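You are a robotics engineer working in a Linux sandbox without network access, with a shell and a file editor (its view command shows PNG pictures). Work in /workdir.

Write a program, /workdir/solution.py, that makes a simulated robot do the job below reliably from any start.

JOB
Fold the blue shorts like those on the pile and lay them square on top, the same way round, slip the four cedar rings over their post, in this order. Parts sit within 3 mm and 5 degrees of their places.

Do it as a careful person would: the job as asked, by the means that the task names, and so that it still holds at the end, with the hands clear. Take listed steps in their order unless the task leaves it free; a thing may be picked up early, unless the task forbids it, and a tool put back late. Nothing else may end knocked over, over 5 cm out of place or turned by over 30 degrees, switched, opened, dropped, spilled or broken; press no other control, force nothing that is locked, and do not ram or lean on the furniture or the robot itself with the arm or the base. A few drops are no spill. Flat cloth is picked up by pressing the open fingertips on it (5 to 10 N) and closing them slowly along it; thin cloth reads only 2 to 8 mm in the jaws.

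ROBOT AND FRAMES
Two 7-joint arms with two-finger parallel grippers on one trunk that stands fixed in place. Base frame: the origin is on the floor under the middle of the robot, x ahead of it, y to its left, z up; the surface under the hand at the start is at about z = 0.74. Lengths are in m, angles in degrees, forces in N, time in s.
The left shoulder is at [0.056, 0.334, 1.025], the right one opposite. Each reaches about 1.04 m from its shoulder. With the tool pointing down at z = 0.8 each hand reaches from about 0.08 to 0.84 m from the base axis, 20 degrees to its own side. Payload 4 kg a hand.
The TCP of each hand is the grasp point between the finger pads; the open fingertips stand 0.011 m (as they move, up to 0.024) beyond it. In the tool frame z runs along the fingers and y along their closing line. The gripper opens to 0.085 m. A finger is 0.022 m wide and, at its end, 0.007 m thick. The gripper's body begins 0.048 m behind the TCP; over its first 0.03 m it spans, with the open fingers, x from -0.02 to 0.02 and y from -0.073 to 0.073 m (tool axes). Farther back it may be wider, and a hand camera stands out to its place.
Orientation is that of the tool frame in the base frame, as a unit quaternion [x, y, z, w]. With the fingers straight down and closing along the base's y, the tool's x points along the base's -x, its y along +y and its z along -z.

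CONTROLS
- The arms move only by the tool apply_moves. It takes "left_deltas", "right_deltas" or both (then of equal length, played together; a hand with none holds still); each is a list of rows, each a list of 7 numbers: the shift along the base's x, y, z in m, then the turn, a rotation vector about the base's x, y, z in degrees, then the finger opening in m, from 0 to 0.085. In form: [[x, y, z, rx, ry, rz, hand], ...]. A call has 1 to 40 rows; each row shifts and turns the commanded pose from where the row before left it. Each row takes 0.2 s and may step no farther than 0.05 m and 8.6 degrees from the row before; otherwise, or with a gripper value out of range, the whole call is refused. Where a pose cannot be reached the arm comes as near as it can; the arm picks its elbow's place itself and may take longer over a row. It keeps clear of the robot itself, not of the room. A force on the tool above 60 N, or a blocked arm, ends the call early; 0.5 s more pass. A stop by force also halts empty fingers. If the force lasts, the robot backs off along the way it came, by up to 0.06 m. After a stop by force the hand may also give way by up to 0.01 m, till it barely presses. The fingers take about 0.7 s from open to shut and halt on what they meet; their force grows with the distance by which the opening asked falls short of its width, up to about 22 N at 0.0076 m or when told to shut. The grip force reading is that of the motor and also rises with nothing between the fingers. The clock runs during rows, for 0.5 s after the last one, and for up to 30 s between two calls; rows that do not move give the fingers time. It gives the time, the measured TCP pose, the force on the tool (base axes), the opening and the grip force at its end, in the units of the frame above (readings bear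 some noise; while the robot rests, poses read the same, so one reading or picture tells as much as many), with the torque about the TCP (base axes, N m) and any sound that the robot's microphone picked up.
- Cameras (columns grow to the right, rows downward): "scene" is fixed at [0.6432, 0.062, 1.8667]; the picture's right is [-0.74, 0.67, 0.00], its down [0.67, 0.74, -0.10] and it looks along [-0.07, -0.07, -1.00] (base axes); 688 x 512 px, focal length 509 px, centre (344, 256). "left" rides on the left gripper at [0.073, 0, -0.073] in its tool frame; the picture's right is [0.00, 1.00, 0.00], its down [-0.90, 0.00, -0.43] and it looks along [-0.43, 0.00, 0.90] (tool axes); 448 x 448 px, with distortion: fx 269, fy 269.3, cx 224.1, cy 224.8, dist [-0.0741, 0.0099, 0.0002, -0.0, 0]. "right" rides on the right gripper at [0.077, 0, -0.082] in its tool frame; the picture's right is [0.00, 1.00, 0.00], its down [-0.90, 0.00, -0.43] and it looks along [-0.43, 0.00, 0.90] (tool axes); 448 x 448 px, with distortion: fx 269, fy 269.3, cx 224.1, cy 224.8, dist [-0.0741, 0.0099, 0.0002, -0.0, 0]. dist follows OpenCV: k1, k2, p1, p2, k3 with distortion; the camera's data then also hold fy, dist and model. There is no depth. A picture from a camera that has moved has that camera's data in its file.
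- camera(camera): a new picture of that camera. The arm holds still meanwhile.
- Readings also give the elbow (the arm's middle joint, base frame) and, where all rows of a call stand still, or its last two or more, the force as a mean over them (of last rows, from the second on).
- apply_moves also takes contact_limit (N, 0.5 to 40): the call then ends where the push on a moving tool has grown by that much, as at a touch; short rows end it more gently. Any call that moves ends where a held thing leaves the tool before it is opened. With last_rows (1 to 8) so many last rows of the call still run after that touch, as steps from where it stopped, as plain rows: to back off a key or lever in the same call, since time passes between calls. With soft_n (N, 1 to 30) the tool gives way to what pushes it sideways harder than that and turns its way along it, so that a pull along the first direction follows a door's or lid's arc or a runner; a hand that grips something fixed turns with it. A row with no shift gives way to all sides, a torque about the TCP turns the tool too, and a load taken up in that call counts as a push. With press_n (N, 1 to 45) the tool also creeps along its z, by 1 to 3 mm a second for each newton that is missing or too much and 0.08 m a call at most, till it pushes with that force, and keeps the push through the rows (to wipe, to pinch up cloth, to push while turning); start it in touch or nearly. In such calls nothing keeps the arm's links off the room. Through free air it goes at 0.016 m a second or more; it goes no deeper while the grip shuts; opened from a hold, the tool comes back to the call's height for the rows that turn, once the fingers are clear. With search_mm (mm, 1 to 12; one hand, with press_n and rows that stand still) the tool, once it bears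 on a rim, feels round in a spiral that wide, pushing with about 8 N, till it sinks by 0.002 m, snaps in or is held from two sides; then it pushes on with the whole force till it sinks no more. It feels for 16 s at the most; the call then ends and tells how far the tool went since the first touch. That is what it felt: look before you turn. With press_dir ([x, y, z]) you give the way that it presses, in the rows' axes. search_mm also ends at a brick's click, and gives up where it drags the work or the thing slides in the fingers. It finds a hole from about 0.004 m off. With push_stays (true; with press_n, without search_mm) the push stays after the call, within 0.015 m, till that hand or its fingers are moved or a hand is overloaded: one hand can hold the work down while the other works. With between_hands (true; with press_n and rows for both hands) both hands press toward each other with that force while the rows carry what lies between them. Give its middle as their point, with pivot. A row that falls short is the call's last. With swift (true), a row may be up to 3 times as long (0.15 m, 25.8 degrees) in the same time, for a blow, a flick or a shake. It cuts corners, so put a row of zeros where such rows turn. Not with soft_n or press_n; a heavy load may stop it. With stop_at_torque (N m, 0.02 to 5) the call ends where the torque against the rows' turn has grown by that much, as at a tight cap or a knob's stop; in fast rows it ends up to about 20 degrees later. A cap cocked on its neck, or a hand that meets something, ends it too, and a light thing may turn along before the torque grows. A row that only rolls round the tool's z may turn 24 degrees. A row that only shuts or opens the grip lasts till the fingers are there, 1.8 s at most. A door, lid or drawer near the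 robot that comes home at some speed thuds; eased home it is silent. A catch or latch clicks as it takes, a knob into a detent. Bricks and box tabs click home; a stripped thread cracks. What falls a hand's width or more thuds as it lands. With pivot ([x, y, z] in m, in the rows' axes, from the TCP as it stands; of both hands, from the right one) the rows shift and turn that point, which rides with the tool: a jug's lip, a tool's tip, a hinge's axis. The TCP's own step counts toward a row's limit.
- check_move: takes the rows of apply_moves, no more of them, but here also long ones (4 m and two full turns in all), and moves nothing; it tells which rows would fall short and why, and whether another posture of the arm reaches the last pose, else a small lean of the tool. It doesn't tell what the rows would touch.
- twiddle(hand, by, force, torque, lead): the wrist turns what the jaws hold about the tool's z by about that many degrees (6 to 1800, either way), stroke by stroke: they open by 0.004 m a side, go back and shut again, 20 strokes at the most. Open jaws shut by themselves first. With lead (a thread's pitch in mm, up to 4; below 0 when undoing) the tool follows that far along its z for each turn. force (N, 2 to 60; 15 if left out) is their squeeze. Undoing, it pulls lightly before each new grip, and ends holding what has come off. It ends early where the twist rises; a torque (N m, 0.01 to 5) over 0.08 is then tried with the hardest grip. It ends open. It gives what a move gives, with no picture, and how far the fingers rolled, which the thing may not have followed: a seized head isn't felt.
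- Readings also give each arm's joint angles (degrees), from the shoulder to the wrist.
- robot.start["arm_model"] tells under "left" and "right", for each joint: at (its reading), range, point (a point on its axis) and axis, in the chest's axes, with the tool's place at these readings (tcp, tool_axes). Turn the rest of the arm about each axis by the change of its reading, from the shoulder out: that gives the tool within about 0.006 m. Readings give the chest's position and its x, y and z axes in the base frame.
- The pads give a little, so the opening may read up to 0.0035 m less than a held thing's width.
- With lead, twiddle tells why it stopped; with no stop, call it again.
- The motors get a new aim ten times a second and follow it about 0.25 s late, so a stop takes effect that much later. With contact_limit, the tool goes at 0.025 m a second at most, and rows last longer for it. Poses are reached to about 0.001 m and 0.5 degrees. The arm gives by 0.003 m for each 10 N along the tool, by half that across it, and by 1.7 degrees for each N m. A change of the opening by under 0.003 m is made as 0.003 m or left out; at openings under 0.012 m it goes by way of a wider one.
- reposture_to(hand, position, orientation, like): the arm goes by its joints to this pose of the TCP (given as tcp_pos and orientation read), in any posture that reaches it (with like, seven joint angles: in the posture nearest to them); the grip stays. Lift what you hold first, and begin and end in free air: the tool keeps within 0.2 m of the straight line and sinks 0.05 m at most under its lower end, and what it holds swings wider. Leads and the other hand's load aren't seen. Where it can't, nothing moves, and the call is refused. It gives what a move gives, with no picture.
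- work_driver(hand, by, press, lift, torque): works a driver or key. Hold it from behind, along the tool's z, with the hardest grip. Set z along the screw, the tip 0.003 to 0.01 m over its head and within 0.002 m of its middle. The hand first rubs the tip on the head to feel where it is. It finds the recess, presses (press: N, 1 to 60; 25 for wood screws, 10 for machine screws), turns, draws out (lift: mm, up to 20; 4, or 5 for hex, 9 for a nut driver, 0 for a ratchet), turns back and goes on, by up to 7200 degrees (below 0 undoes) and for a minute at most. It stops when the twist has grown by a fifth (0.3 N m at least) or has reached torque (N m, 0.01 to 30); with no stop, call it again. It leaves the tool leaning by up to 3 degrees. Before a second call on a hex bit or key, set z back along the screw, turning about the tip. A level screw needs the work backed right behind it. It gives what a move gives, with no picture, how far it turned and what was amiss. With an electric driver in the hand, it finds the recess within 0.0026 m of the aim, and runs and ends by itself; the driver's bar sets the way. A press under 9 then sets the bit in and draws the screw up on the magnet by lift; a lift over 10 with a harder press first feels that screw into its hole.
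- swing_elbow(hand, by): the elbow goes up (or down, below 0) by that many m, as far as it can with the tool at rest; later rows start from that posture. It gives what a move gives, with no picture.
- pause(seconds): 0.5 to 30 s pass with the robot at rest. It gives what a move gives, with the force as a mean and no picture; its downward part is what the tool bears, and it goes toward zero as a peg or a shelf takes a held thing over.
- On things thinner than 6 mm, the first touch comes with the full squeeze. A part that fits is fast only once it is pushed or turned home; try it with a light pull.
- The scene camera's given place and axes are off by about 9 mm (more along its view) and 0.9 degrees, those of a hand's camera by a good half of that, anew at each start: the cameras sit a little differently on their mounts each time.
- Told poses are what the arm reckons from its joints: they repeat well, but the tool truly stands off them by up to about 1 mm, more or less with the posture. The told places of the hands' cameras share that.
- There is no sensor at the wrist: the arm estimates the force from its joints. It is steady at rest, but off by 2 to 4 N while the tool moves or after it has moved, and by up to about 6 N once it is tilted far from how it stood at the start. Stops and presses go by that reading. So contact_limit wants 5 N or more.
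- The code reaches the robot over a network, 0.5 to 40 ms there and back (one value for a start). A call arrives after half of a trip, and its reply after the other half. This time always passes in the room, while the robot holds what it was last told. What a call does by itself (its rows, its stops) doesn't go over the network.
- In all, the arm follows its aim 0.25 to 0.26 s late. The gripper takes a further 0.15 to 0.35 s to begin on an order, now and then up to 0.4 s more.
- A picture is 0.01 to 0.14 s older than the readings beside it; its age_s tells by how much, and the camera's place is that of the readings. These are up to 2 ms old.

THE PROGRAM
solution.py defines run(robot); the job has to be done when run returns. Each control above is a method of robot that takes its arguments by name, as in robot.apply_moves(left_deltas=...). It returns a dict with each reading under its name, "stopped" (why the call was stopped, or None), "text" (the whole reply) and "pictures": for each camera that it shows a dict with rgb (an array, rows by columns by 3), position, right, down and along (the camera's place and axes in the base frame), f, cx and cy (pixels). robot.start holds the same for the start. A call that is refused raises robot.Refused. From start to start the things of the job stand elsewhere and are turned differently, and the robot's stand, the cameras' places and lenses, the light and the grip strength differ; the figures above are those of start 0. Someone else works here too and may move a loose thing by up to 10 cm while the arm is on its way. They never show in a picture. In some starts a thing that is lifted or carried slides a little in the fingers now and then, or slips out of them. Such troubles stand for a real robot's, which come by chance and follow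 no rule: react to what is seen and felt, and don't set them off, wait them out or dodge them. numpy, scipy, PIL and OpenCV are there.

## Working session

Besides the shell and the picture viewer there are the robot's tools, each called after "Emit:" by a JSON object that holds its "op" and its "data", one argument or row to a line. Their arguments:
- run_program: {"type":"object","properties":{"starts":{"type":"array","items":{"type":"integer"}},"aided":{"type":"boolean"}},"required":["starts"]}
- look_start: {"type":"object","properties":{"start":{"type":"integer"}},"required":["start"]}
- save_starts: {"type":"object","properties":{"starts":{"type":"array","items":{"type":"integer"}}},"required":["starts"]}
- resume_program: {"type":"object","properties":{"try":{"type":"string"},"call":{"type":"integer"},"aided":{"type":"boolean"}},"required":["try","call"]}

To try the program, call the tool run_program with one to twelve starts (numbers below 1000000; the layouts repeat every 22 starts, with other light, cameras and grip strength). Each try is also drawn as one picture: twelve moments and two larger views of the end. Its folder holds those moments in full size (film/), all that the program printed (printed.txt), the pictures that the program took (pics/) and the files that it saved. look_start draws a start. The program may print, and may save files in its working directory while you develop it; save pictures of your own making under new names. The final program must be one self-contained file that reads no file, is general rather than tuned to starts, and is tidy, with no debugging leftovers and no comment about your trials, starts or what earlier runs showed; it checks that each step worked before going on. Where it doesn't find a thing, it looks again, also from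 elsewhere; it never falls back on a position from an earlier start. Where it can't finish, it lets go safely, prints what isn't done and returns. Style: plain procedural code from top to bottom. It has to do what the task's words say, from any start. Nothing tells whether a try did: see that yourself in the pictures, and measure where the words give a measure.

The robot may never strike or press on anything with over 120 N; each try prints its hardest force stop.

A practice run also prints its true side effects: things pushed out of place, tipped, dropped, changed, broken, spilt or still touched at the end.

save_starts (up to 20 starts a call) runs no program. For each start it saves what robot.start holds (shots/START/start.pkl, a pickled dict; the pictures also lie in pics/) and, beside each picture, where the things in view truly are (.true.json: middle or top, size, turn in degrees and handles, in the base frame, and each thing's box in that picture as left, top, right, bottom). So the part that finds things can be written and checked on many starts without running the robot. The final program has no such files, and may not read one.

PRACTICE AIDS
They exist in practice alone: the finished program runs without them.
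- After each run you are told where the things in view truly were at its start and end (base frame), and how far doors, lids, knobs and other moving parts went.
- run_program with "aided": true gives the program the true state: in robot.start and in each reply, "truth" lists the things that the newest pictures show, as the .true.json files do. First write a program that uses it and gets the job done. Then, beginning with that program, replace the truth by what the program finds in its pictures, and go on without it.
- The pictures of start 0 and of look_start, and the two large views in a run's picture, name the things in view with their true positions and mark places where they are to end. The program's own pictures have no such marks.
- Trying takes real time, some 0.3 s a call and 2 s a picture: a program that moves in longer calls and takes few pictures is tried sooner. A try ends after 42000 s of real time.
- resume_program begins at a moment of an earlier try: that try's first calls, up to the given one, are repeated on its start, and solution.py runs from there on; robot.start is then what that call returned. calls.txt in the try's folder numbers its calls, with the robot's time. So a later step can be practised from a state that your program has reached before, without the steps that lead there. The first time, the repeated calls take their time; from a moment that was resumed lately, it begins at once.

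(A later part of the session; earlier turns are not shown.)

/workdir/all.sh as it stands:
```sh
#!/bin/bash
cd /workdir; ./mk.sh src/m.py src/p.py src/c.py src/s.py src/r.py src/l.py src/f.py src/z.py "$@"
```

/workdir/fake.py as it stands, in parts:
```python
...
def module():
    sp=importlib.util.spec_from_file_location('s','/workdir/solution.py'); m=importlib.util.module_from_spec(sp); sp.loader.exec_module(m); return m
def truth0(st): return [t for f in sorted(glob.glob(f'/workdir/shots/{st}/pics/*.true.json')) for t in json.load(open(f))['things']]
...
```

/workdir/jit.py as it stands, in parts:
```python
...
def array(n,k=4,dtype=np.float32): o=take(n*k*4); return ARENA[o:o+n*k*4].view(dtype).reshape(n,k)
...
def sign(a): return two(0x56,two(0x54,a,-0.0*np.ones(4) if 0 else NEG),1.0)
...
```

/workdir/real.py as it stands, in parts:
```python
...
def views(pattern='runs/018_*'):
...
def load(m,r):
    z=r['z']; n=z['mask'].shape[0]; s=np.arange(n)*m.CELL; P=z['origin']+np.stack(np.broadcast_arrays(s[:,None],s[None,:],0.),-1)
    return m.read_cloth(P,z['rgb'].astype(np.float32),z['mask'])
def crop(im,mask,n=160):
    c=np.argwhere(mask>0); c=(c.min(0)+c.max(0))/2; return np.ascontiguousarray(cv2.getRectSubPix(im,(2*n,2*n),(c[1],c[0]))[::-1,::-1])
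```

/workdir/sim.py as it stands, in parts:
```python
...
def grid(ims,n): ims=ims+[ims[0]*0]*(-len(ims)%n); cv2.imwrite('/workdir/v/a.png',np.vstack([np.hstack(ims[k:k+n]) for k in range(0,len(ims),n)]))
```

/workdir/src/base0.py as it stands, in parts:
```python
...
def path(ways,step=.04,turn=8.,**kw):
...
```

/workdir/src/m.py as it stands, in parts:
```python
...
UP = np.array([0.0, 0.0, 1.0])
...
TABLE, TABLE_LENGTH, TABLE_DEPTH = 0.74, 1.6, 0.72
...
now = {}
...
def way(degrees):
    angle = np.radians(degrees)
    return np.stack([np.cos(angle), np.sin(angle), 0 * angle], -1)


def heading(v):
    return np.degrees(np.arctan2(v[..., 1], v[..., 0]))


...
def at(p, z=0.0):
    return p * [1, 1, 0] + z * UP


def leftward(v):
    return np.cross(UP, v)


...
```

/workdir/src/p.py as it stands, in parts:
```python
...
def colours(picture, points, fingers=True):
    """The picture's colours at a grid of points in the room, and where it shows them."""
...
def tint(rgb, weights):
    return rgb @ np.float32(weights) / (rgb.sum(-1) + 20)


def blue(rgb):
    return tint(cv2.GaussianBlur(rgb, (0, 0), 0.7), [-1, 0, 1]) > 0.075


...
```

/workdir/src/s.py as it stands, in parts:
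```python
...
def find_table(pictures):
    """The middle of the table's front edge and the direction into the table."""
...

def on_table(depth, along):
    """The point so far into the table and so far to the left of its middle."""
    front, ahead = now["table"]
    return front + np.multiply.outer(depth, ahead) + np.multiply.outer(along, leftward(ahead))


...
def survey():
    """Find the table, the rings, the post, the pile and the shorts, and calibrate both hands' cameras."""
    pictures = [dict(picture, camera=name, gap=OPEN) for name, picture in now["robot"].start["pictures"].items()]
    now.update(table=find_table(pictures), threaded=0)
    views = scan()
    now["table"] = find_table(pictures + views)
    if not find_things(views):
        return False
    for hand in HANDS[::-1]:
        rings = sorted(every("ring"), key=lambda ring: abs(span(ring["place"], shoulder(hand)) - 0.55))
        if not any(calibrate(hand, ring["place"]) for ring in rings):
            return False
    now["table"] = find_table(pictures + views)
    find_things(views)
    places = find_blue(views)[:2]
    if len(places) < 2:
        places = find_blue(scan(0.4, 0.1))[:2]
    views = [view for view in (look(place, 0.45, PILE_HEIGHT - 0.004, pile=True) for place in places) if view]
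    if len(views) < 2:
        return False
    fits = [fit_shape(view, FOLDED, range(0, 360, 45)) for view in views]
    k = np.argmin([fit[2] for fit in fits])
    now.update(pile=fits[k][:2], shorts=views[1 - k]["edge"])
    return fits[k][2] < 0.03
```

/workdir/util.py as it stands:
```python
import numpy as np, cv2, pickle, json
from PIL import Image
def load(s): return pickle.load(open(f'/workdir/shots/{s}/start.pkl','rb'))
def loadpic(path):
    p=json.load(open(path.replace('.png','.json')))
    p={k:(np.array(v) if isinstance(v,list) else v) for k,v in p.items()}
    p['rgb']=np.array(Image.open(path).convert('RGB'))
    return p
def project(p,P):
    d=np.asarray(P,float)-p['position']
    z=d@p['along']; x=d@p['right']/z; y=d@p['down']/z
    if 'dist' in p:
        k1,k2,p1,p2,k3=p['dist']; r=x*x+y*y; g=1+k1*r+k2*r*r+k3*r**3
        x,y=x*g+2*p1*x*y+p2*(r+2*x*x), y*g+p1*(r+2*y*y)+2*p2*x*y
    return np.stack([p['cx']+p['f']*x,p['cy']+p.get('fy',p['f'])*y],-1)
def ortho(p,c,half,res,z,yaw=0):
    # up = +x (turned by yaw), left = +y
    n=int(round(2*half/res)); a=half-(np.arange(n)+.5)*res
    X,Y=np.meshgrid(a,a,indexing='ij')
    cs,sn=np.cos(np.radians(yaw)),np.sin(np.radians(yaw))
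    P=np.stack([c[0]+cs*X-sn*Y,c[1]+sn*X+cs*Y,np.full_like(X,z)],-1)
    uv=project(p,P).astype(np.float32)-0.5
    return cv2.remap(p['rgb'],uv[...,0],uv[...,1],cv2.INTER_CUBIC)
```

View /workdir/v/a.png

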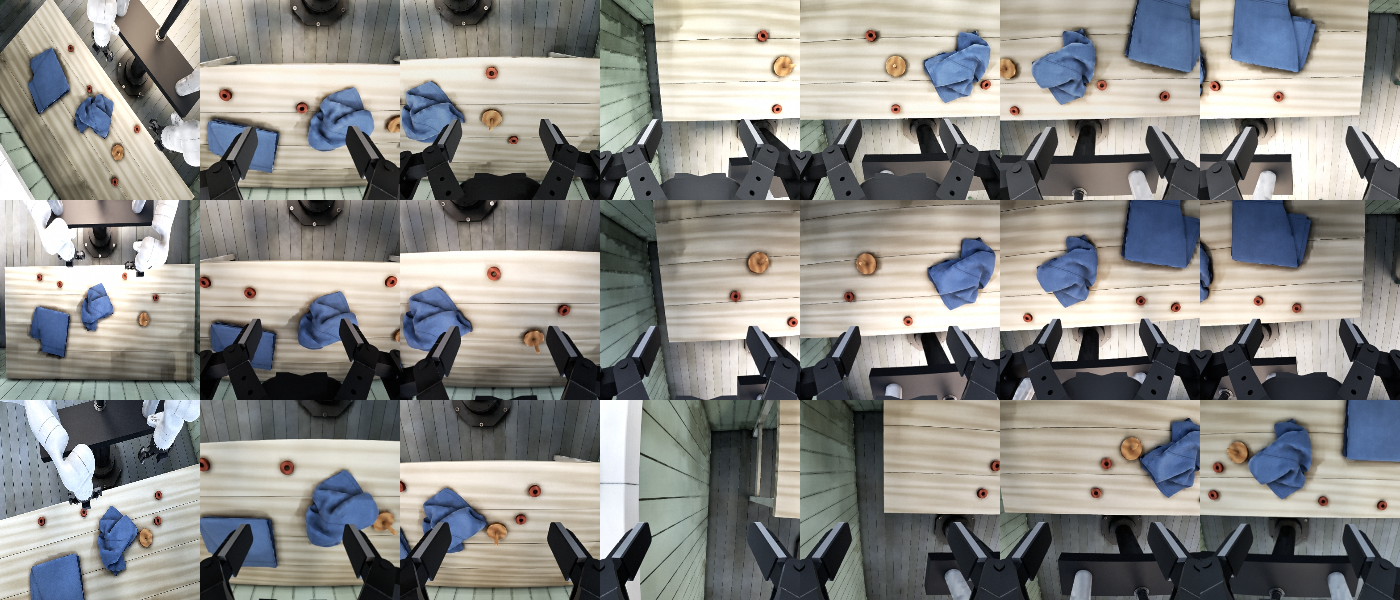

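```bash
cd /workdir && sed -n 1,30p world.py | cut -c1-330; cat > t2.py <<'E'
from fake import *
import cv2
m=module()
from scipy.ndimage import gaussian_filter1d
def brightening(pictures, normal, offsets, along):
    points = m.TABLE * m.UP + offsets[:, None, None] * normal + along[:, None] * m.leftward(normal)
    total = np.zeros(len(offsets))
    for picture in pictures:
        rgb, seen = m.colours(picture, points)
        wood = np.clip(25 * m.tint(rgb, [1, 0, -1]), -1, 1.5) + np.log(rgb.sum(-1) + 30)
        seen &= (rgb.max(-1) > 45) & ~m.blue(rgb)
        step = wood[4:] - wood[:-4]
        total[2:-2] += (np.sign(step)*np.clip(abs(step)-0.3, 0, 0.6) * (seen[4:] & seen[:-4])).sum(1)
    return gaussian_filter1d(total, 1)
old=m.brightening
def job(s):
    st=pickle.load(open(f'shots/{s}/start.pkl','rb')); m.now['mount']={c:np.zeros(6) for c in st['pictures']}
    pics=[dict(p,camera=n,gap=.085) for n,p in st['pictures'].items()]
    heap=np.array([t for t in truth0(s) if t['name']=='blue shorts'][0]['centre'])
    out=f'{s:2d} '
    sets=[pics]
    if os.path.exists(f'runs/018_start{s}'): sets.append(pics+[pickle.load(open(f'runs/018_start{s}/s00{k}.pkl','rb'))['pic'] for k in (1,2,3,4)])
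    for P in sets:
      for f in (old,brightening):
        m.brightening=f; o,a=m.find_table(P); out+=f'| {m.heading(a):4.0f} {o@a:.3f} {o@m.leftward(a):6.3f} '
    return out+f' heap {heap@a-o@a:.2f} {heap@m.leftward(a):.2f}'
from multiprocessing import Pool
with Pool(2) as p: print('\n'.join(p.map(job,range(24))))
E
export OMP_NUM_THREADS=1; time python t2.py
```

```text
# a drawn stand-in world, for dry runs of the whole program
import sys,os,pickle,json,glob,importlib.util,time,numpy as np,cv2
from scipy.spatial.transform import Rotation as Rot
from fake import Fake,module,truth0
from util import loadpic,ortho
TAB={0:(0,.43),1:(0,.46),2:(44,.56),3:(-45,.516),4:(0,.416),6:(0,.42),7:(44,.52),8:(0,.42),9:(0,.46),10:(-45,.504),11:(0,.42),13:(45,.568),14:(45,.5),15:(0,.42),16:(0,.42),17:(0,.42),19:(0,.42),20:(-45,.516),21:(0,.42)}
PILES=pickle.load(open('/workdir/piles.pkl','rb'))
def sprite(run,k,origin,hd,flip=False):
    p=loadpic(sorted(glob.glob(f'/workdir/runs/{run}/pics/*scene.png'))[k]); im=ortho(p,origin,.6,.002,.745,hd); f=im.astype(float)
    m=((f[...,2]-f[...,0])/(f.sum(-1)+20)>.08).astype(np.uint8); n,l,st,_=cv2.connectedComponentsWithStats(cv2.morphologyEx(m,cv2.MORPH_OPEN,np.ones((7,7)))); m=l==1+st[1:,4].argmax() if k>1 else l==l[300,300]
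    return (im[:,::-1],m[:,::-1]) if flip else (im,m)
SPR={'heap':sprite('015_start11',1,(.687,-.011),0),'open':sprite('015_start231',3,(.53,0),180),'flat':sprite('015_start11',5,(.745,-.12),-90)}
class World(Fake):
    def __init__(s,st,m):
        super().__init__(st); s.m=m; T=truth0(st); a,d=TAB[st]; s.A=m.way(a); s.L=m.leftward(s.A); heap=m.at(np.array([t for t in T if t['name']=='blue shorts'][0]['centre']))
        s.O=s.A*d+s.L*(heap@s.L); s.cloth=('heap',heap,s.A); s.pile=(m.at(np.r_[PILES[st][0][:2],0]),m.way(PILES[st][1])); s.rings=[]
        for t in T:
            if t['name']=='ring post': s.post=m.at(np.array(t['centre']),.7475)
            if t['name']=='cedar ring' and all(m.span(np.array(t['centre']),r)>.01 for r in s.rings): s.rings.append(m.at(np.array(t['centre']),.7475))
        for u,v in ((.06,-.3),(.07,.5),(.45,.3),(.06,-.55)):
            p=m.at(s.O+s.A*u+s.L*v,.7475)
            if len(s.rings)<4 and all(m.span(p,r)>.1 for r in s.rings+[s.post]): s.rings.append(p)
        s.held={}; s.warn={}; s.op={'left':.085,'right':.085}; s.pics=0
        s.mount={h:np.random.RandomState(st+k).randn(6)*[.003,.003,.012,.006,.006,.006] for k,h in enumerate(m.HANDS)}
        u,v=np.meshgrid(np.arange(448)+.5,np.arange(448)+.5); p=s.start['pictures']['left']; s.rays={}
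        for h in m.HANDS:
            p=s.start['pictures'][h]; K=np.array([[p['f'],0,p['cx']],[0,p['fy'],p['cy']],[0,0,1]]); xy=cv2.undistortPoints(np.dstack([u,v]).reshape(-1,1,2),K,np.array(p['dist'])).reshape(448,448,2); s.rays[h]=np.dstack([xy,np.ones((448,448))])
    def pose(s,h): return np.array(s.r[h+'_tcp_pos']),Rot.from_quat(s.r[h+'_orientation'])
    def flag(s,kind,v):
        who=[f.function for f in __import__('inspect').stack(0) if f.function in ('open_out','spread','halve','fold_across','stack','shift','thread','calibrate','look','scan','drag')][-1:]
 0 |   -1 0.440  0.058 |    1 0.428  0.034 |   -4 0.492  0.042 |    1 0.432 -0.018  heap 0.22 -0.02
 1 |    0 0.472 -0.086 |    0 0.476 -0.086 |    0 0.472 -0.098 |    0 0.472 -0.098  heap 0.25 -0.12
 2 |   45 0.564  0.010 |   45 0.564  0.010 |   45 0.568  0.006 |   45 0.564  0.006  heap 0.24 0.07
 3 |  -45 0.516  0.098 |  -45 0.516  0.102 |  -45 0.516  0.098 |  -45 0.516  0.098  heap 0.22 0.11
 4 |    0 0.416 -0.318 |    0 0.412 -0.146  heap 0.23 0.29
 5 |    0 0.416  0.026 |    0 0.416  0.026  heap 0.26 0.06
 6 |    1 0.424  0.078 |    1 0.424  0.078 |    0 0.420  0.102 |    0 0.416  0.098  heap 0.25 0.09
 7 |   44 0.520  0.034 |   44 0.520  0.034  heap 0.28 0.11
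 8 |    0 0.416 -0.106 |    0 0.420 -0.106 |    0 0.420 -0.110 |    0 0.420 -0.110  heap 0.24 -0.10
 9 |   -1 0.460 -0.026 |   -1 0.460 -0.026 |   -1 0.460 -0.050 |   -1 0.460 -0.050  heap 0.27 -0.03
10 |  -45 0.504  0.354 |  -45 0.504 -0.090  heap 0.22 0.01
11 |   -4 0.492  0.098 |    0 0.416  0.054 |   -3 0.576  0.042 |   -3 0.536  0.090  heap 0.15 0.02
12 |    0 0.420 -0.042 |    0 0.420 -0.042  heap 0.26 -0.01
13 |   45 0.568  0.146 |   45 0.568  0.278  heap 0.21 -0.02
14 |   44 0.504  0.422 |   44 0.504  0.422 |   44 0.504 -0.082 |   44 0.504 -0.082  heap 0.27 -0.05
15 |    1 0.420  0.430 |    1 0.416  0.274 |    1 0.420 -0.106 |    1 0.420 -0.106  heap 0.25 -0.06
16 |    1 0.420 -0.130 |    0 0.416 -0.122  heap 0.23 -0.10
17 |    0 0.424 -0.090 |    0 0.424 -0.090 |    0 0.424 -0.102 |    0 0.420 -0.102  heap 0.30 -0.07
18 |   -2 0.440 -0.158 |    1 0.428 -0.434  heap 0.24 -0.07
19 |    0 0.420 -0.086 |    0 0.420 -0.086  heap 0.25 -0.10
20 |  -45 0.516  0.038 |  -45 0.516  0.038 |  -45 0.520  0.046 |  -45 0.520  0.046  heap 0.29 0.03
21 |    0 0.420 -0.422 |    0 0.420 -0.426  heap 0.25 0.08
22 |    0 0.424 -0.426 |    0 0.424 -0.310  heap 0.23 -0.00
23 |    1 0.456 -0.106 |    0 0.460 -0.090  heap 0.26 -0.12
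real	0m40.214s
user	1m8.031s
sys	0m0.264s
```

```bash
cd /workdir && python - <<'E'
import re
s=open('src/s.py').read()
a=s.index('def brightening'); b=s.index('def on_table')
s=s[:a]+'''def brightening(pictures, normal, offsets, along):
    """How strongly the pictures turn from dark to bright across a line, for each offset along its normal."""
    points = TABLE * UP + offsets[:, None, None] * normal + along[:, None] * leftward(normal)
    total = np.zeros(len(offsets))
    for picture in pictures:
        rgb, seen = colours(picture, points)
        shade = np.log(rgb.sum(-1) + 30)
        seen &= (rgb.max(-1) > 30) & ~blue(rgb)
        step = shade[4:] - shade[:-4]
        total[2:-2] += (np.sign(step) * np.clip(abs(step) - 0.15, 0, 0.5) * (seen[4:] & seen[:-4])).sum(1)
    return gaussian_filter1d(total, 1)


def find_table(first, later):
    """The middle of the table's front edge and the direction into the table. Its ends show only in later pictures."""
    offsets, angles = np.arange(0.3, 0.65, 0.004), np.arange(-70, 70.1, 1.0)
    scores = np.array([brightening(first, way(a), offsets, np.arange(-0.7, 0.7, 0.02)) for a in angles])
    best = np.unravel_index(scores.argmax(), scores.shape)
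    ahead, front = way(angles[best[0]]), offsets[best[1]]
    middles, depths = np.arange(-0.25, 0.25, 0.004), front + np.arange(0.02, TABLE_DEPTH, 0.02)
    right = brightening(first + later, leftward(ahead), middles - TABLE_LENGTH / 2, -depths)
    left = brightening(first + later, -leftward(ahead), -middles[::-1] - TABLE_LENGTH / 2, depths)[::-1]
    return at(front * ahead + bool(later) * middles[(left + right).argmax()] * leftward(ahead), TABLE), ahead


'''+s[b:]
s=s.replace('find_table(pictures), threaded','find_table(pictures, []), threaded').replace('find_table(pictures + views)','find_table(pictures, views)')
open('src/s.py','w').write(s)
E
./all.sh; cat > t2.py <<'E'
from fake import *
m=module()
def job(s):
    st=pickle.load(open(f'shots/{s}/start.pkl','rb')); m.now['mount']={c:np.zeros(6) for c in st['pictures']}
    pics=[dict(p,camera=n,gap=.085) for n,p in st['pictures'].items()]
    L=[pickle.load(open(f'runs/018_start{s}/s00{k}.pkl','rb'))['pic'] for k in (1,2,3,4)] if os.path.exists(f'runs/018_start{s}') else []
    o,a=m.find_table(pics,L); return f'{s:3d}/{s%22:2d} {m.heading(a):4.0f} {o@a:.3f} {o@m.leftward(a):6.3f} '
from multiprocessing import Pool
S=sorted(map(int,os.listdir('shots')),key=lambda s:(s%22,s))
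with Pool(2) as p: R=p.map(job,S)
for k in range(0,len(R),4): print(' | '.join(R[k:k+4]))
E
ls shots | wc -l
```

```text
24
```

Emit:
{"op": "save_starts", "data": {
  "starts": [44,45,46,47,48,49,50,51,52,53,54,56,57,58,59,60,61,62,63,64]
}}

```text
shots/44: start.pkl, pics/000_scene.true.json, pics/000_right.true.json, pics/000_left.true.json
shots/45: start.pkl, pics/000_scene.true.json, pics/000_right.true.json, pics/000_left.true.json
shots/46: start.pkl, pics/000_scene.true.json, pics/000_right.true.json, pics/000_left.true.json
shots/47: start.pkl, pics/000_scene.true.json, pics/000_right.true.json, pics/000_left.true.json
shots/48: start.pkl, pics/000_scene.true.json, pics/000_right.true.json, pics/000_left.true.json
shots/49: start.pkl, pics/000_scene.true.json, pics/000_right.true.json, pics/000_left.true.json
shots/50: start.pkl, pics/000_scene.true.json, pics/000_right.true.json, pics/000_left.true.json
shots/51: start.pkl, pics/000_scene.true.json, pics/000_right.true.json, pics/000_left.true.json
shots/52: start.pkl, pics/000_scene.true.json, pics/000_right.true.json, pics/000_left.true.json
shots/53: start.pkl, pics/000_scene.true.json, pics/000_right.true.json, pics/000_left.true.json
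shots/54: start.pkl, pics/000_scene.true.json, pics/000_right.true.json, pics/000_left.true.json
shots/56: start.pkl, pics/000_scene.true.json, pics/000_right.true.json, pics/000_left.true.json
shots/57: start.pkl, pics/000_scene.true.json, pics/000_right.true.json, pics/000_left.true.json
shots/58: start.pkl, pics/000_scene.true.json, pics/000_right.true.json, pics/000_left.true.json
shots/59: start.pkl, pics/000_scene.true.json, pics/000_right.true.json, pics/000_left.true.json
shots/60: start.pkl, pics/000_scene.true.json, pics/000_right.true.json, pics/000_left.true.json
shots/61: start.pkl, pics/000_scene.true.json, pics/000_right.true.json, pics/000_left.true.json
shots/62: start.pkl, pics/000_scene.true.json, pics/000_right.true.json, pics/000_left.true.json
shots/63: start.pkl, pics/000_scene.true.json, pics/000_right.true.json, pics/000_left.true.json
shots/64: start.pkl, pics/000_scene.true.json, pics/000_right.true.json, pics/000_left.true.json
```

```bash
cd /workdir && export OMP_NUM_THREADS=1; time python t2.py
```

```text
  0/ 0    1 0.428 -0.018  |  22/ 0    0 0.424  0.000  |  44/ 0    0 0.416  0.000  |   1/ 1    0 0.476 -0.098 
 23/ 1    0 0.464  0.000  |  45/ 1    0 0.464  0.000  |   2/ 2   45 0.564  0.006  |  46/ 2   45 0.564 -0.000 
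  3/ 3  -45 0.516  0.098  |  47/ 3  -45 0.544  0.000  |   4/ 4    0 0.416  0.000  |  48/ 4    0 0.420  0.000 
  5/ 5    0 0.416  0.000  |  49/ 5   -1 0.424  0.000  |   6/ 6    1 0.424  0.098  |  50/ 6    0 0.416  0.000 
  7/ 7   44 0.520  0.000  |  51/ 7   45 0.524 -0.000  |   8/ 8    0 0.424 -0.106  |  52/ 8    0 0.412  0.000 
  9/ 9   -1 0.460 -0.050  |  53/ 9    0 0.472  0.000  |  10/10  -45 0.504  0.000  |  54/10  -45 0.516 -0.000 
 11/11    0 0.420  0.050  |  12/12    0 0.420  0.000  |  56/12   -1 0.416 -0.000  |  13/13   45 0.568  0.000 
 57/13   46 0.584  0.000  |  14/14   44 0.504 -0.082  |  58/14   45 0.524 -0.000  |  15/15    1 0.416 -0.114 
 59/15    0 0.420  0.000  |  16/16   -1 0.416 -0.000  |  60/16    0 0.416  0.000  |  17/17    0 0.424 -0.102 
 61/17   -1 0.424  0.000  |  18/18    0 0.420  0.000  |  62/18    0 0.428  0.000  |  19/19    0 0.420  0.000 
 63/19    0 0.420  0.000  |  20/20  -45 0.516  0.046  |  64/20  -46 0.520  0.000  |  21/21    0 0.420  0.000 
real	0m16.964s
user	0m29.390s
sys	0m0.346s
```

```bash
cd /workdir && cat > t3.py <<'E'
import sys,real,cv2,numpy as np
from fake import module
m=module(); V=real.views(); ims=[]
a,b=int(sys.argv[1]),int(sys.argv[2])
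for r in V[a:b]:
    v=real.load(m,r); s=v['shade']; hp=s-cv2.GaussianBlur(s,(0,0),4); g=np.clip(150+hp*500+(s-np.median(s[v['mask']>0]))*80,0,255); g[v['mask']==0]=235
    im=cv2.cvtColor(real.crop(g.astype(np.uint8),v['mask'],150),cv2.COLOR_GRAY2BGR); im=cv2.resize(im,(256,256),interpolation=cv2.INTER_AREA); cv2.putText(im,f"{r['name']} {v['area']:.3f}",(2,12),0,.45,(0,0,200),1,cv2.LINE_AA); ims.append(im)
ims+=[ims[0]*0]*(-len(ims)%6); cv2.imwrite('v/a.png',np.vstack([np.hstack(ims[k:k+6]) for k in range(0,len(ims),6)]))
E
python t3.py 0 36
```

```text
(no output)
```

View /workdir/v/a.png

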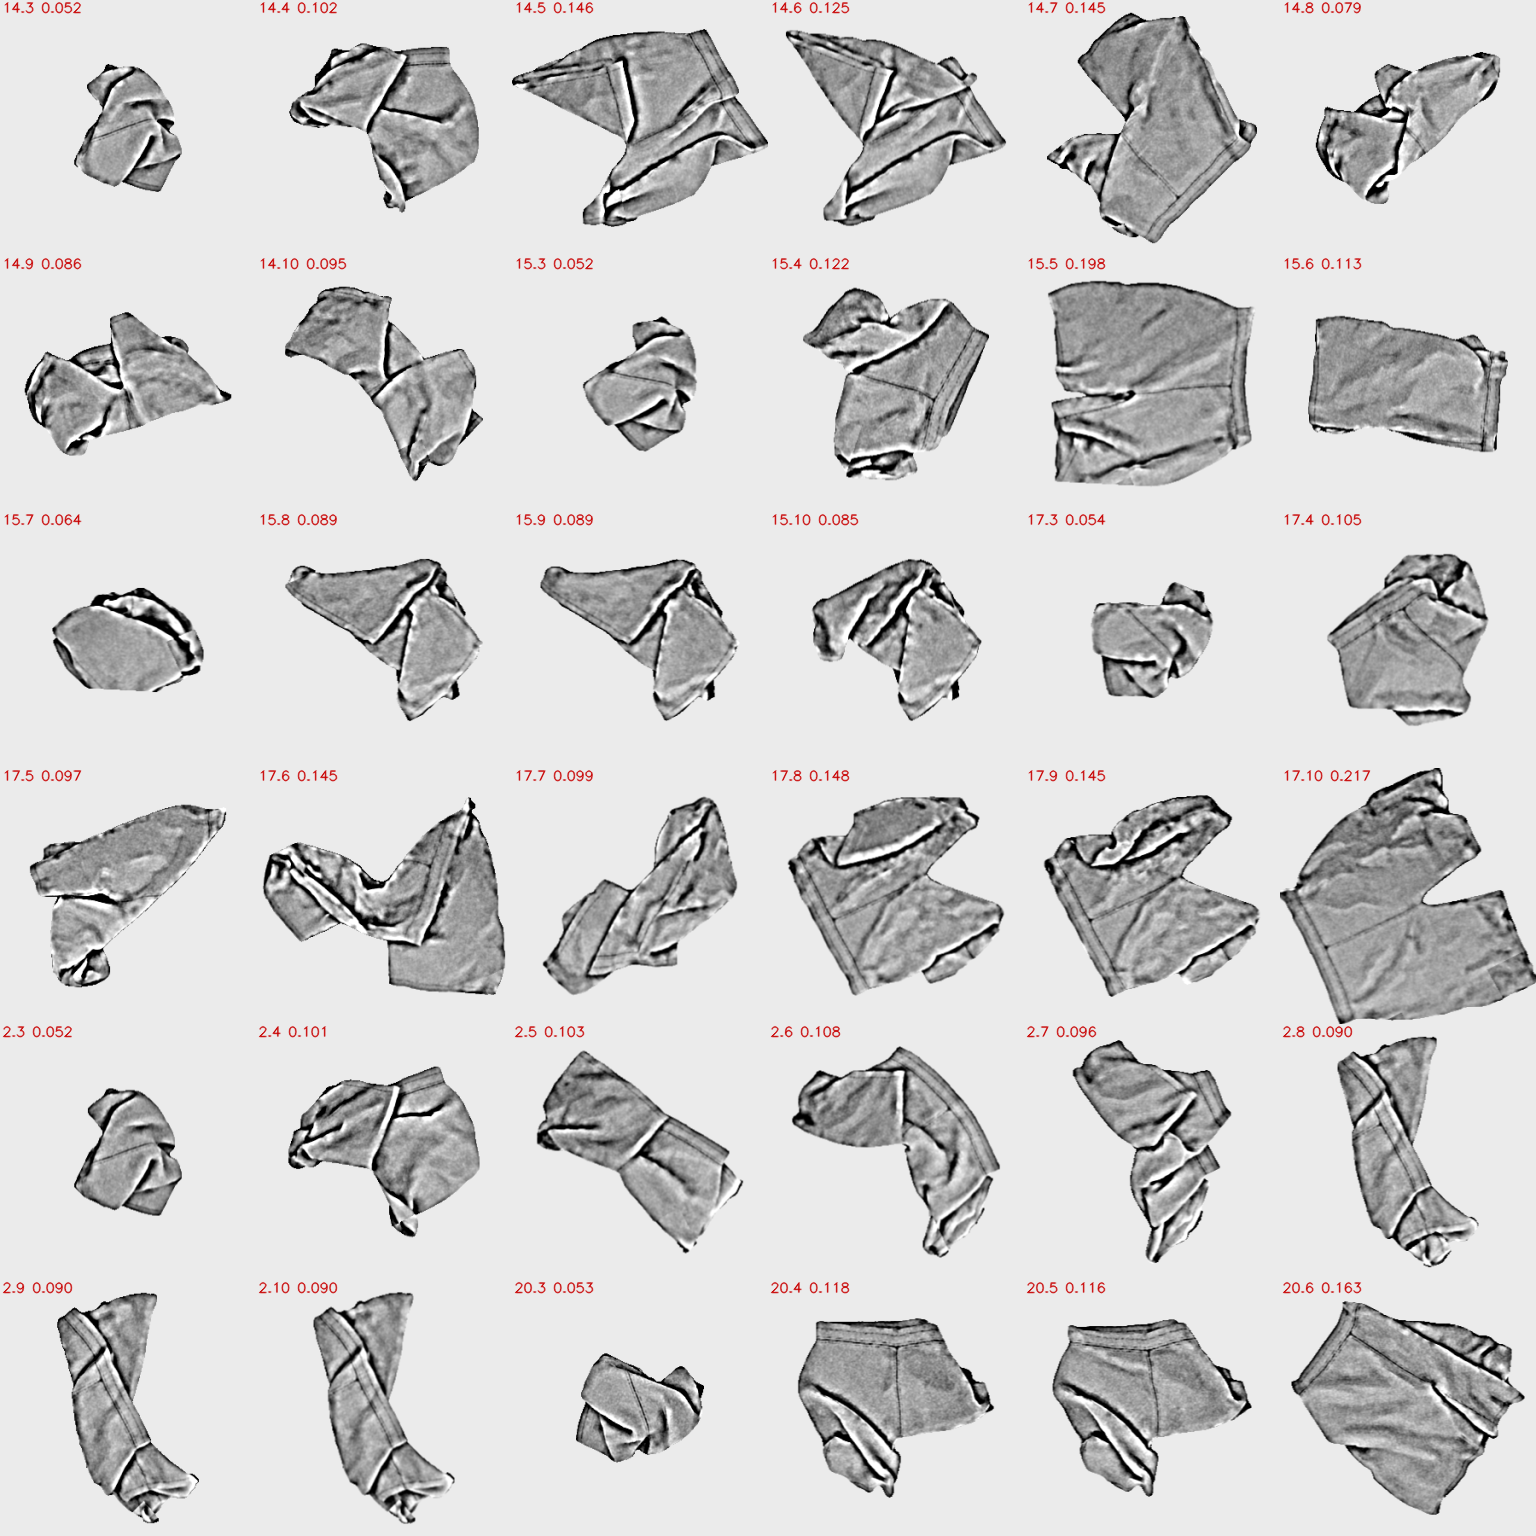

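```bash
cd /workdir && python t3.py 36 72
```

```text
(no output)
```

View /workdir/v/a.png

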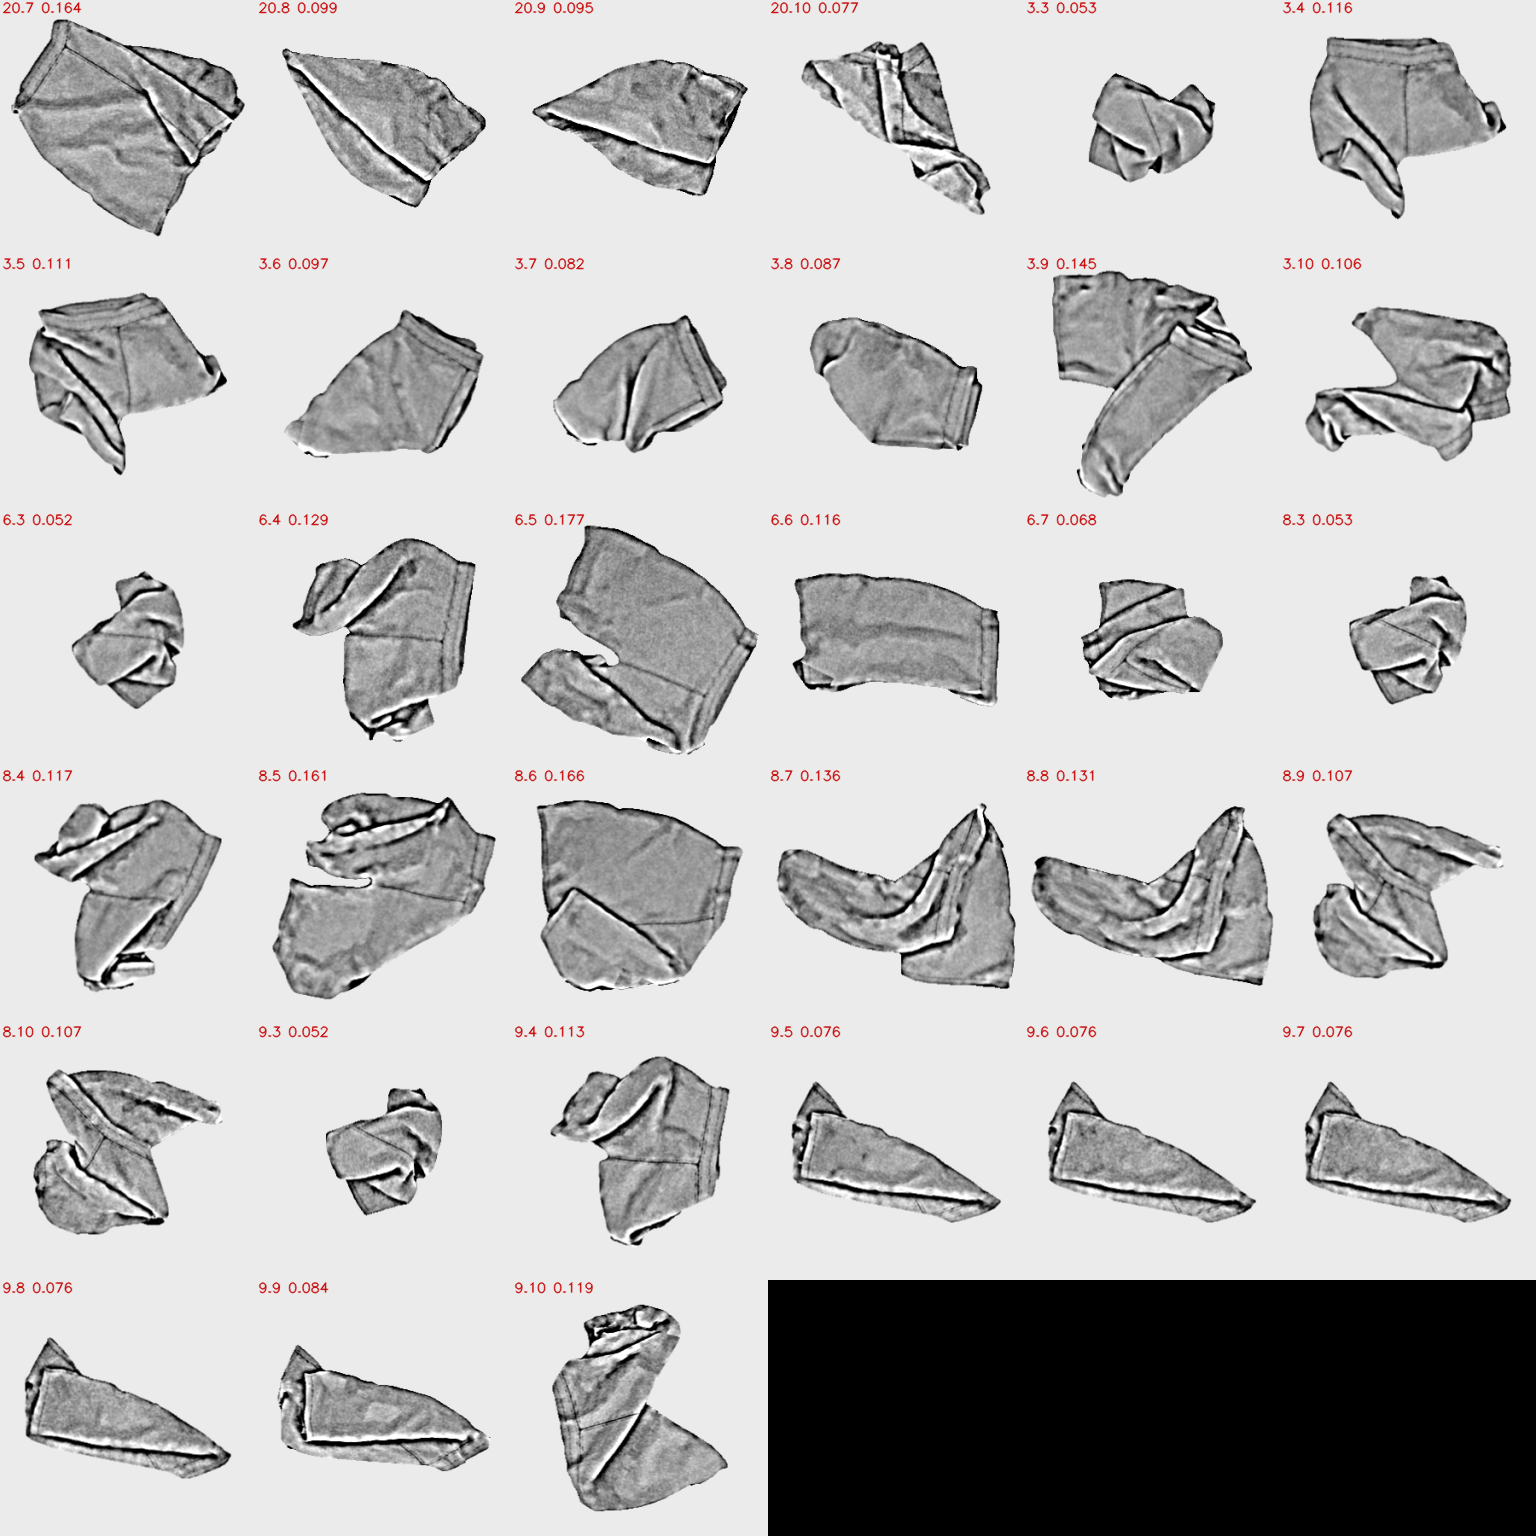

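```bash
cd /workdir && cat > t4.py <<'E'
import sys,real,cv2,numpy as np,pickle
from fake import module
m=module(); V={r['name']:r for r in real.views()}; ims=[]
for n in sys.argv[1:]:
    r=V[n]; d=pickle.load(open(f"{r['d']}/s{r['pic']:03d}.pkl",'rb')); m.now['mount']={d['pic']['camera']:d['mount']}; v=real.load(m,r); c=(v['edge'].min(0)+v['edge'].max(0))/2; half=np.ptp(v['edge'],axis=0).max()/2+.02; cell=half/250
    P=m.grid(c,half,cell); rgb,_=m.colours(d['pic'],P,False); s=np.log(rgb.sum(-1)+20); hp=s-cv2.GaussianBlur(s,(0,0),.008/cell); g=np.clip(140+hp*400+(s-np.median(s[m.blue(rgb)]))*120,0,255)
    im=cv2.cvtColor(g.astype(np.uint8)[:500,:500],cv2.COLOR_GRAY2BGR)
    for k,p in enumerate(r['truth']['own_corners']+[r['truth']['neck']]):
        q=((np.array(p[:2])-P[0,0,:2])/cell).astype(int); cv2.circle(im,(int(q[1]),int(q[0])),4,[(0,160,0),(0,160,0),(0,0,255),(0,0,255),(255,0,0)][k],-1)
    im=np.ascontiguousarray(im[::-1,::-1]); cv2.putText(im,n,(2,12),0,.45,(0,0,200),1,cv2.LINE_AA); ims.append(im); print(n,r['truth'])
ims+=[ims[0]*0]*(-len(ims)%3); cv2.imwrite('v/a.png',np.vstack([np.hstack(ims[k:k+3]) for k in range(0,len(ims),3)]))
E
python t4.py 6.3 14.3 20.3 6.4 14.4 20.4 | cut -c1-250
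```

```text
6.3 {'own_corners': [[0.668, 0.174, 0.741], [0.727, 0.008, 0.741], [0.656, 0.102, 0.761], [0.682, 0.12, 0.768]], 'neck': [0.682, 0.174, 0.764], 'top_z': 0.82, 'lies_open': 0.21}
14.3 {'own_corners': [[0.565, 0.575, 0.741], [0.689, 0.45, 0.741], [0.584, 0.505, 0.761], [0.6, 0.533, 0.768]], 'neck': [0.577, 0.581, 0.764], 'top_z': 0.82, 'lies_open': 0.21}
20.3 {'own_corners': [[0.67, -0.514, 0.741], [0.546, -0.64, 0.741], [0.6, -0.535, 0.761], [0.627, -0.55, 0.768]], 'neck': [0.675, -0.527, 0.764], 'top_z': 0.82, 'lies_open': 0.21}
6.4 {'own_corners': [[0.807, 0.372, 0.741], [0.461, 0.122, 0.752], [0.591, 0.143, 0.741], [0.833, 0.025, 0.752]], 'neck': [0.647, 0.045, 0.743], 'top_z': 0.786, 'lies_open': 0.53}
14.4 {'own_corners': [[0.456, 0.494, 0.741], [0.707, 0.654, 0.741], [0.657, 0.642, 0.741], [0.73, 0.405, 0.745]], 'neck': [0.69, 0.521, 0.78], 'top_z': 0.803, 'lies_open': 0.42}
20.4 {'own_corners': [[0.556, -0.251, 0.743], [0.763, -0.556, 0.741], [0.802, -0.439, 0.741], [0.881, -0.219, 0.754]], 'neck': [0.888, -0.405, 0.743], 'top_z': 0.793, 'lies_open': 0.48}
```

View /workdir/v/a.png

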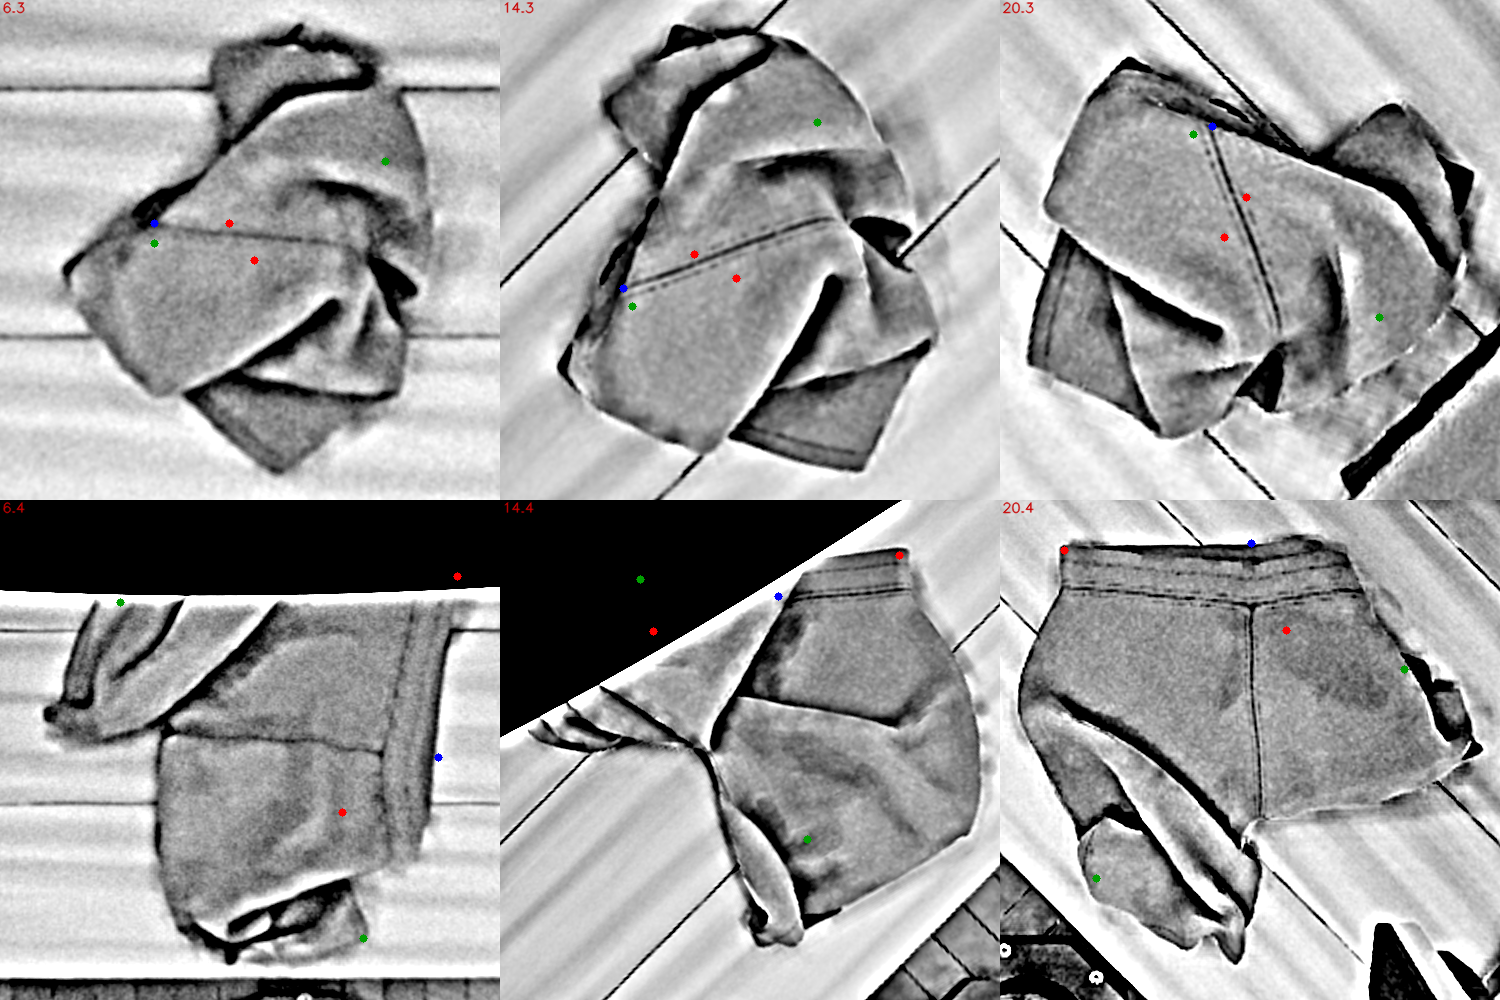

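```bash
cd /workdir && ls runs | tr '\n' ' '; echo; cat util.py | cut -c1-260; ls runs/015_start11/pics runs/016_start*/pics | head -40 | tr '\n' ' '; echo; cat src/e8.py | cut -c1-240
```

```text
003_start21 004_start21 005_start11 006_start11 006_start9 007_start11 008_start11 009_start11 010_start11 011_start11 012_start11 013_start11 014_start11 014_start33 015_start11 015_start121 015_start143 015_start165 015_start187 015_start209 015_start231 015_start253 015_start33 015_start55 015_start77 015_start99 016_start0 016_start1 016_start10 016_start13 016_start14 016_start15 016_start17 016_start19 016_start2 016_start3 016_start7 016_start9 017_start0 017_start1 017_start11 017_start14 017_start15 017_start17 017_start2 017_start20 017_start3 017_start6 017_start8 017_start9 018_start0 018_start1 018_start11 018_start14 018_start15 018_start17 018_start2 018_start20 018_start3 018_start6 018_start8 018_start9 
import numpy as np, cv2, pickle, json
from PIL import Image
def load(s): return pickle.load(open(f'/workdir/shots/{s}/start.pkl','rb'))
def loadpic(path):
    p=json.load(open(path.replace('.png','.json')))
    p={k:(np.array(v) if isinstance(v,list) else v) for k,v in p.items()}
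    p['rgb']=np.array(Image.open(path).convert('RGB'))
    return p
def project(p,P):
    d=np.asarray(P,float)-p['position']
    z=d@p['along']; x=d@p['right']/z; y=d@p['down']/z
    if 'dist' in p:
        k1,k2,p1,p2,k3=p['dist']; r=x*x+y*y; g=1+k1*r+k2*r*r+k3*r**3
        x,y=x*g+2*p1*x*y+p2*(r+2*x*x), y*g+p1*(r+2*y*y)+2*p2*x*y
    return np.stack([p['cx']+p['f']*x,p['cy']+p.get('fy',p['f'])*y],-1)
def ortho(p,c,half,res,z,yaw=0):
    # up = +x (turned by yaw), left = +y
    n=int(round(2*half/res)); a=half-(np.arange(n)+.5)*res
    X,Y=np.meshgrid(a,a,indexing='ij')
    cs,sn=np.cos(np.radians(yaw)),np.sin(np.radians(yaw))
    P=np.stack([c[0]+cs*X-sn*Y,c[1]+sn*X+cs*Y,np.full_like(X,z)],-1)
    uv=project(p,P).astype(np.float32)-0.5
    return cv2.remap(p['rgb'],uv[...,0],uv[...,1],cv2.INTER_CUBIC)
runs/015_start11/pics: 000_left.json 000_left.png 000_right.json 000_right.png 000_scene.json 000_scene.png 004_scene.json 004_scene.png 009_scene.json 009_scene.png 014_scene.json 014_scene.png 020_scene.json 020_scene.png 025_scene.json 025_scene.png 033_scene.json 033_scene.png 037_scene.json 037_scene.png 040_right.json 040_right.png 044_left.json 044_left.png 045_scene.json 045_scene.png 047_left.json 047_left.png 048_scene.json 048_scene.png 050_left.json 050_left.png 054_left.json 054_left.png 055_scene.json 055_scene.png 057_right.json 057_right.png  
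def proj(p,P):
    d=np.asarray(P,float)-p['position']; z=d@p['along']
    return np.stack([p['cx']+p['f']*(d@p['right'])/z,p['cy']+p['f']*(d@p['down'])/z],-1)
def blue(p,P):
    uv=proj(p,P+[0,.036,0]).astype(np.float32)-.5; c=cv2.remap(np.asarray(p['rgb']),uv[None,:,0],uv[None,:,1],cv2.INTER_LINEAR)[0].astype(float)
    return (c[:,2]-c[:,0])/(c.sum(1)+20)>.1
def run(robot):
    init(robot); print(time.time())
    cam('scene'); t=shorts()
    O=np.array(t['own_corners'])[:,:2]; W1,W2=O[2],O[3]
    u=unit(W2-W1); d=np.array([-u[1],u[0]]); hd=head(u)
    sep=.302; ax=3; c1=np.array([.485,0,.774]); dl=hv(ax)
    pinch({'left':(W2-u*.02+d*.018,hd+15),'right':(W1+u*.02+d*.018,hd)},op=.04)
    y0={h:yaw_of(h)-hd for h in ('left','right')}
    W={'left':[],'right':[]}
    for c,a in [([.70,-.07,.9],45),([.72,-.02,1.14],75),(c1+dl*.38+[0,0,.47],90+ax),(c1+dl*.47+[0,0,.46],90+ax),(c1+dl*.32+[0,0,.28],90+ax),(c1+dl*.16+[0,0,.12],90+ax),(c1,90+ax)]:
        for h,s in (('left',1),('right',-1)):
            p=c+s*hv(a)*sep/2; W[h].append((p,carry(h,p,y0[h]+a)))
    path(W,step=.05); status('laid')
    release('left','right'); fast({h:[(np.array([.36,s*.42,.95]),carry(h,[.36,s*.42,.95],0))] for h,s in (('left',1),('right',-1))})
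    p=cam('scene');tell(); t=shorts(); N=np.array(t['neck']); O=np.array(t['own_corners'])
    a=unit((O[0]+O[1])/2-N); a[2]=0; a=unit(a); b=np.array([-a[1],a[0],0]); N[2]=.745
    s=np.arange(-.1,.1,.001); m=blue(p,N+a*.425+s[:,None]*b); gap=s[~m]; print('gap',gap.min() if len(gap) else None,gap.max() if len(gap) else None)
    I=N+a*.43+b*(gap.mean() if len(gap) else 0); ax=head(I-N); a=hv(ax)
    C=N+a*.016
    for op,dp in ((.05,-.001),(.06,-.005),(.085,-.006)):
        pinch({'left':(C,ax+90)},op=op,depth=dp,hover=.03); g=S['r']['left_finger_gap']
        go('left',pos('left')+[0,0,.035]); status('lifted'); cam('left'); cam('scene'); tell()
        if S['r']['left_finger_gap']>.0055: break
        path({'left':[(pos('left')-[0,0,.03],),(None,None,op,1)]})
    pinch({'right':(I,ax+90)},op=.085,depth=-.001,hover=.03); cam('right')
    L=np.linalg.norm((pos('right')+tipshift(rot('right'),.01)-pos('left'))[:2]); print('L',L)
    pa=-9; A=hv(pa); Bv=hv(pa+90); K=np.array([.724,-.242,0])
    i1=K+A*(.186-.03)-Bv*.012; c1=i1-A*L
    c0,i0=pos('left'),pos('right'); W={'left':[],'right':[]}
    def add(c,i):
        yw=head(i-c); W['left'].append((c,carry('left',c,yw))); W['right'].append((i,carry('right',i,yw)))
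    add(P3(c0,.90),P3(i0,.92)); add(P3(c0,1.02),P3(i0,1.10))
    path(W,step=.05); status('hang'); cam('scene'); tell(); W={'left':[],'right':[]}
    for back,zc,zi in ((.10,1.03,1.11),(.25,1.02,1.10),(.17,.93,.98),(.08,.84,.875),(0,.785,.808)):
        add(P3(c1-Bv*back,zc),P3(i1-Bv*back,zi))
    path(W,step=.05); status('onpile'); cam('scene'); tell()
    release('right',op=.05); home('right'); cam('scene'); tell()
```

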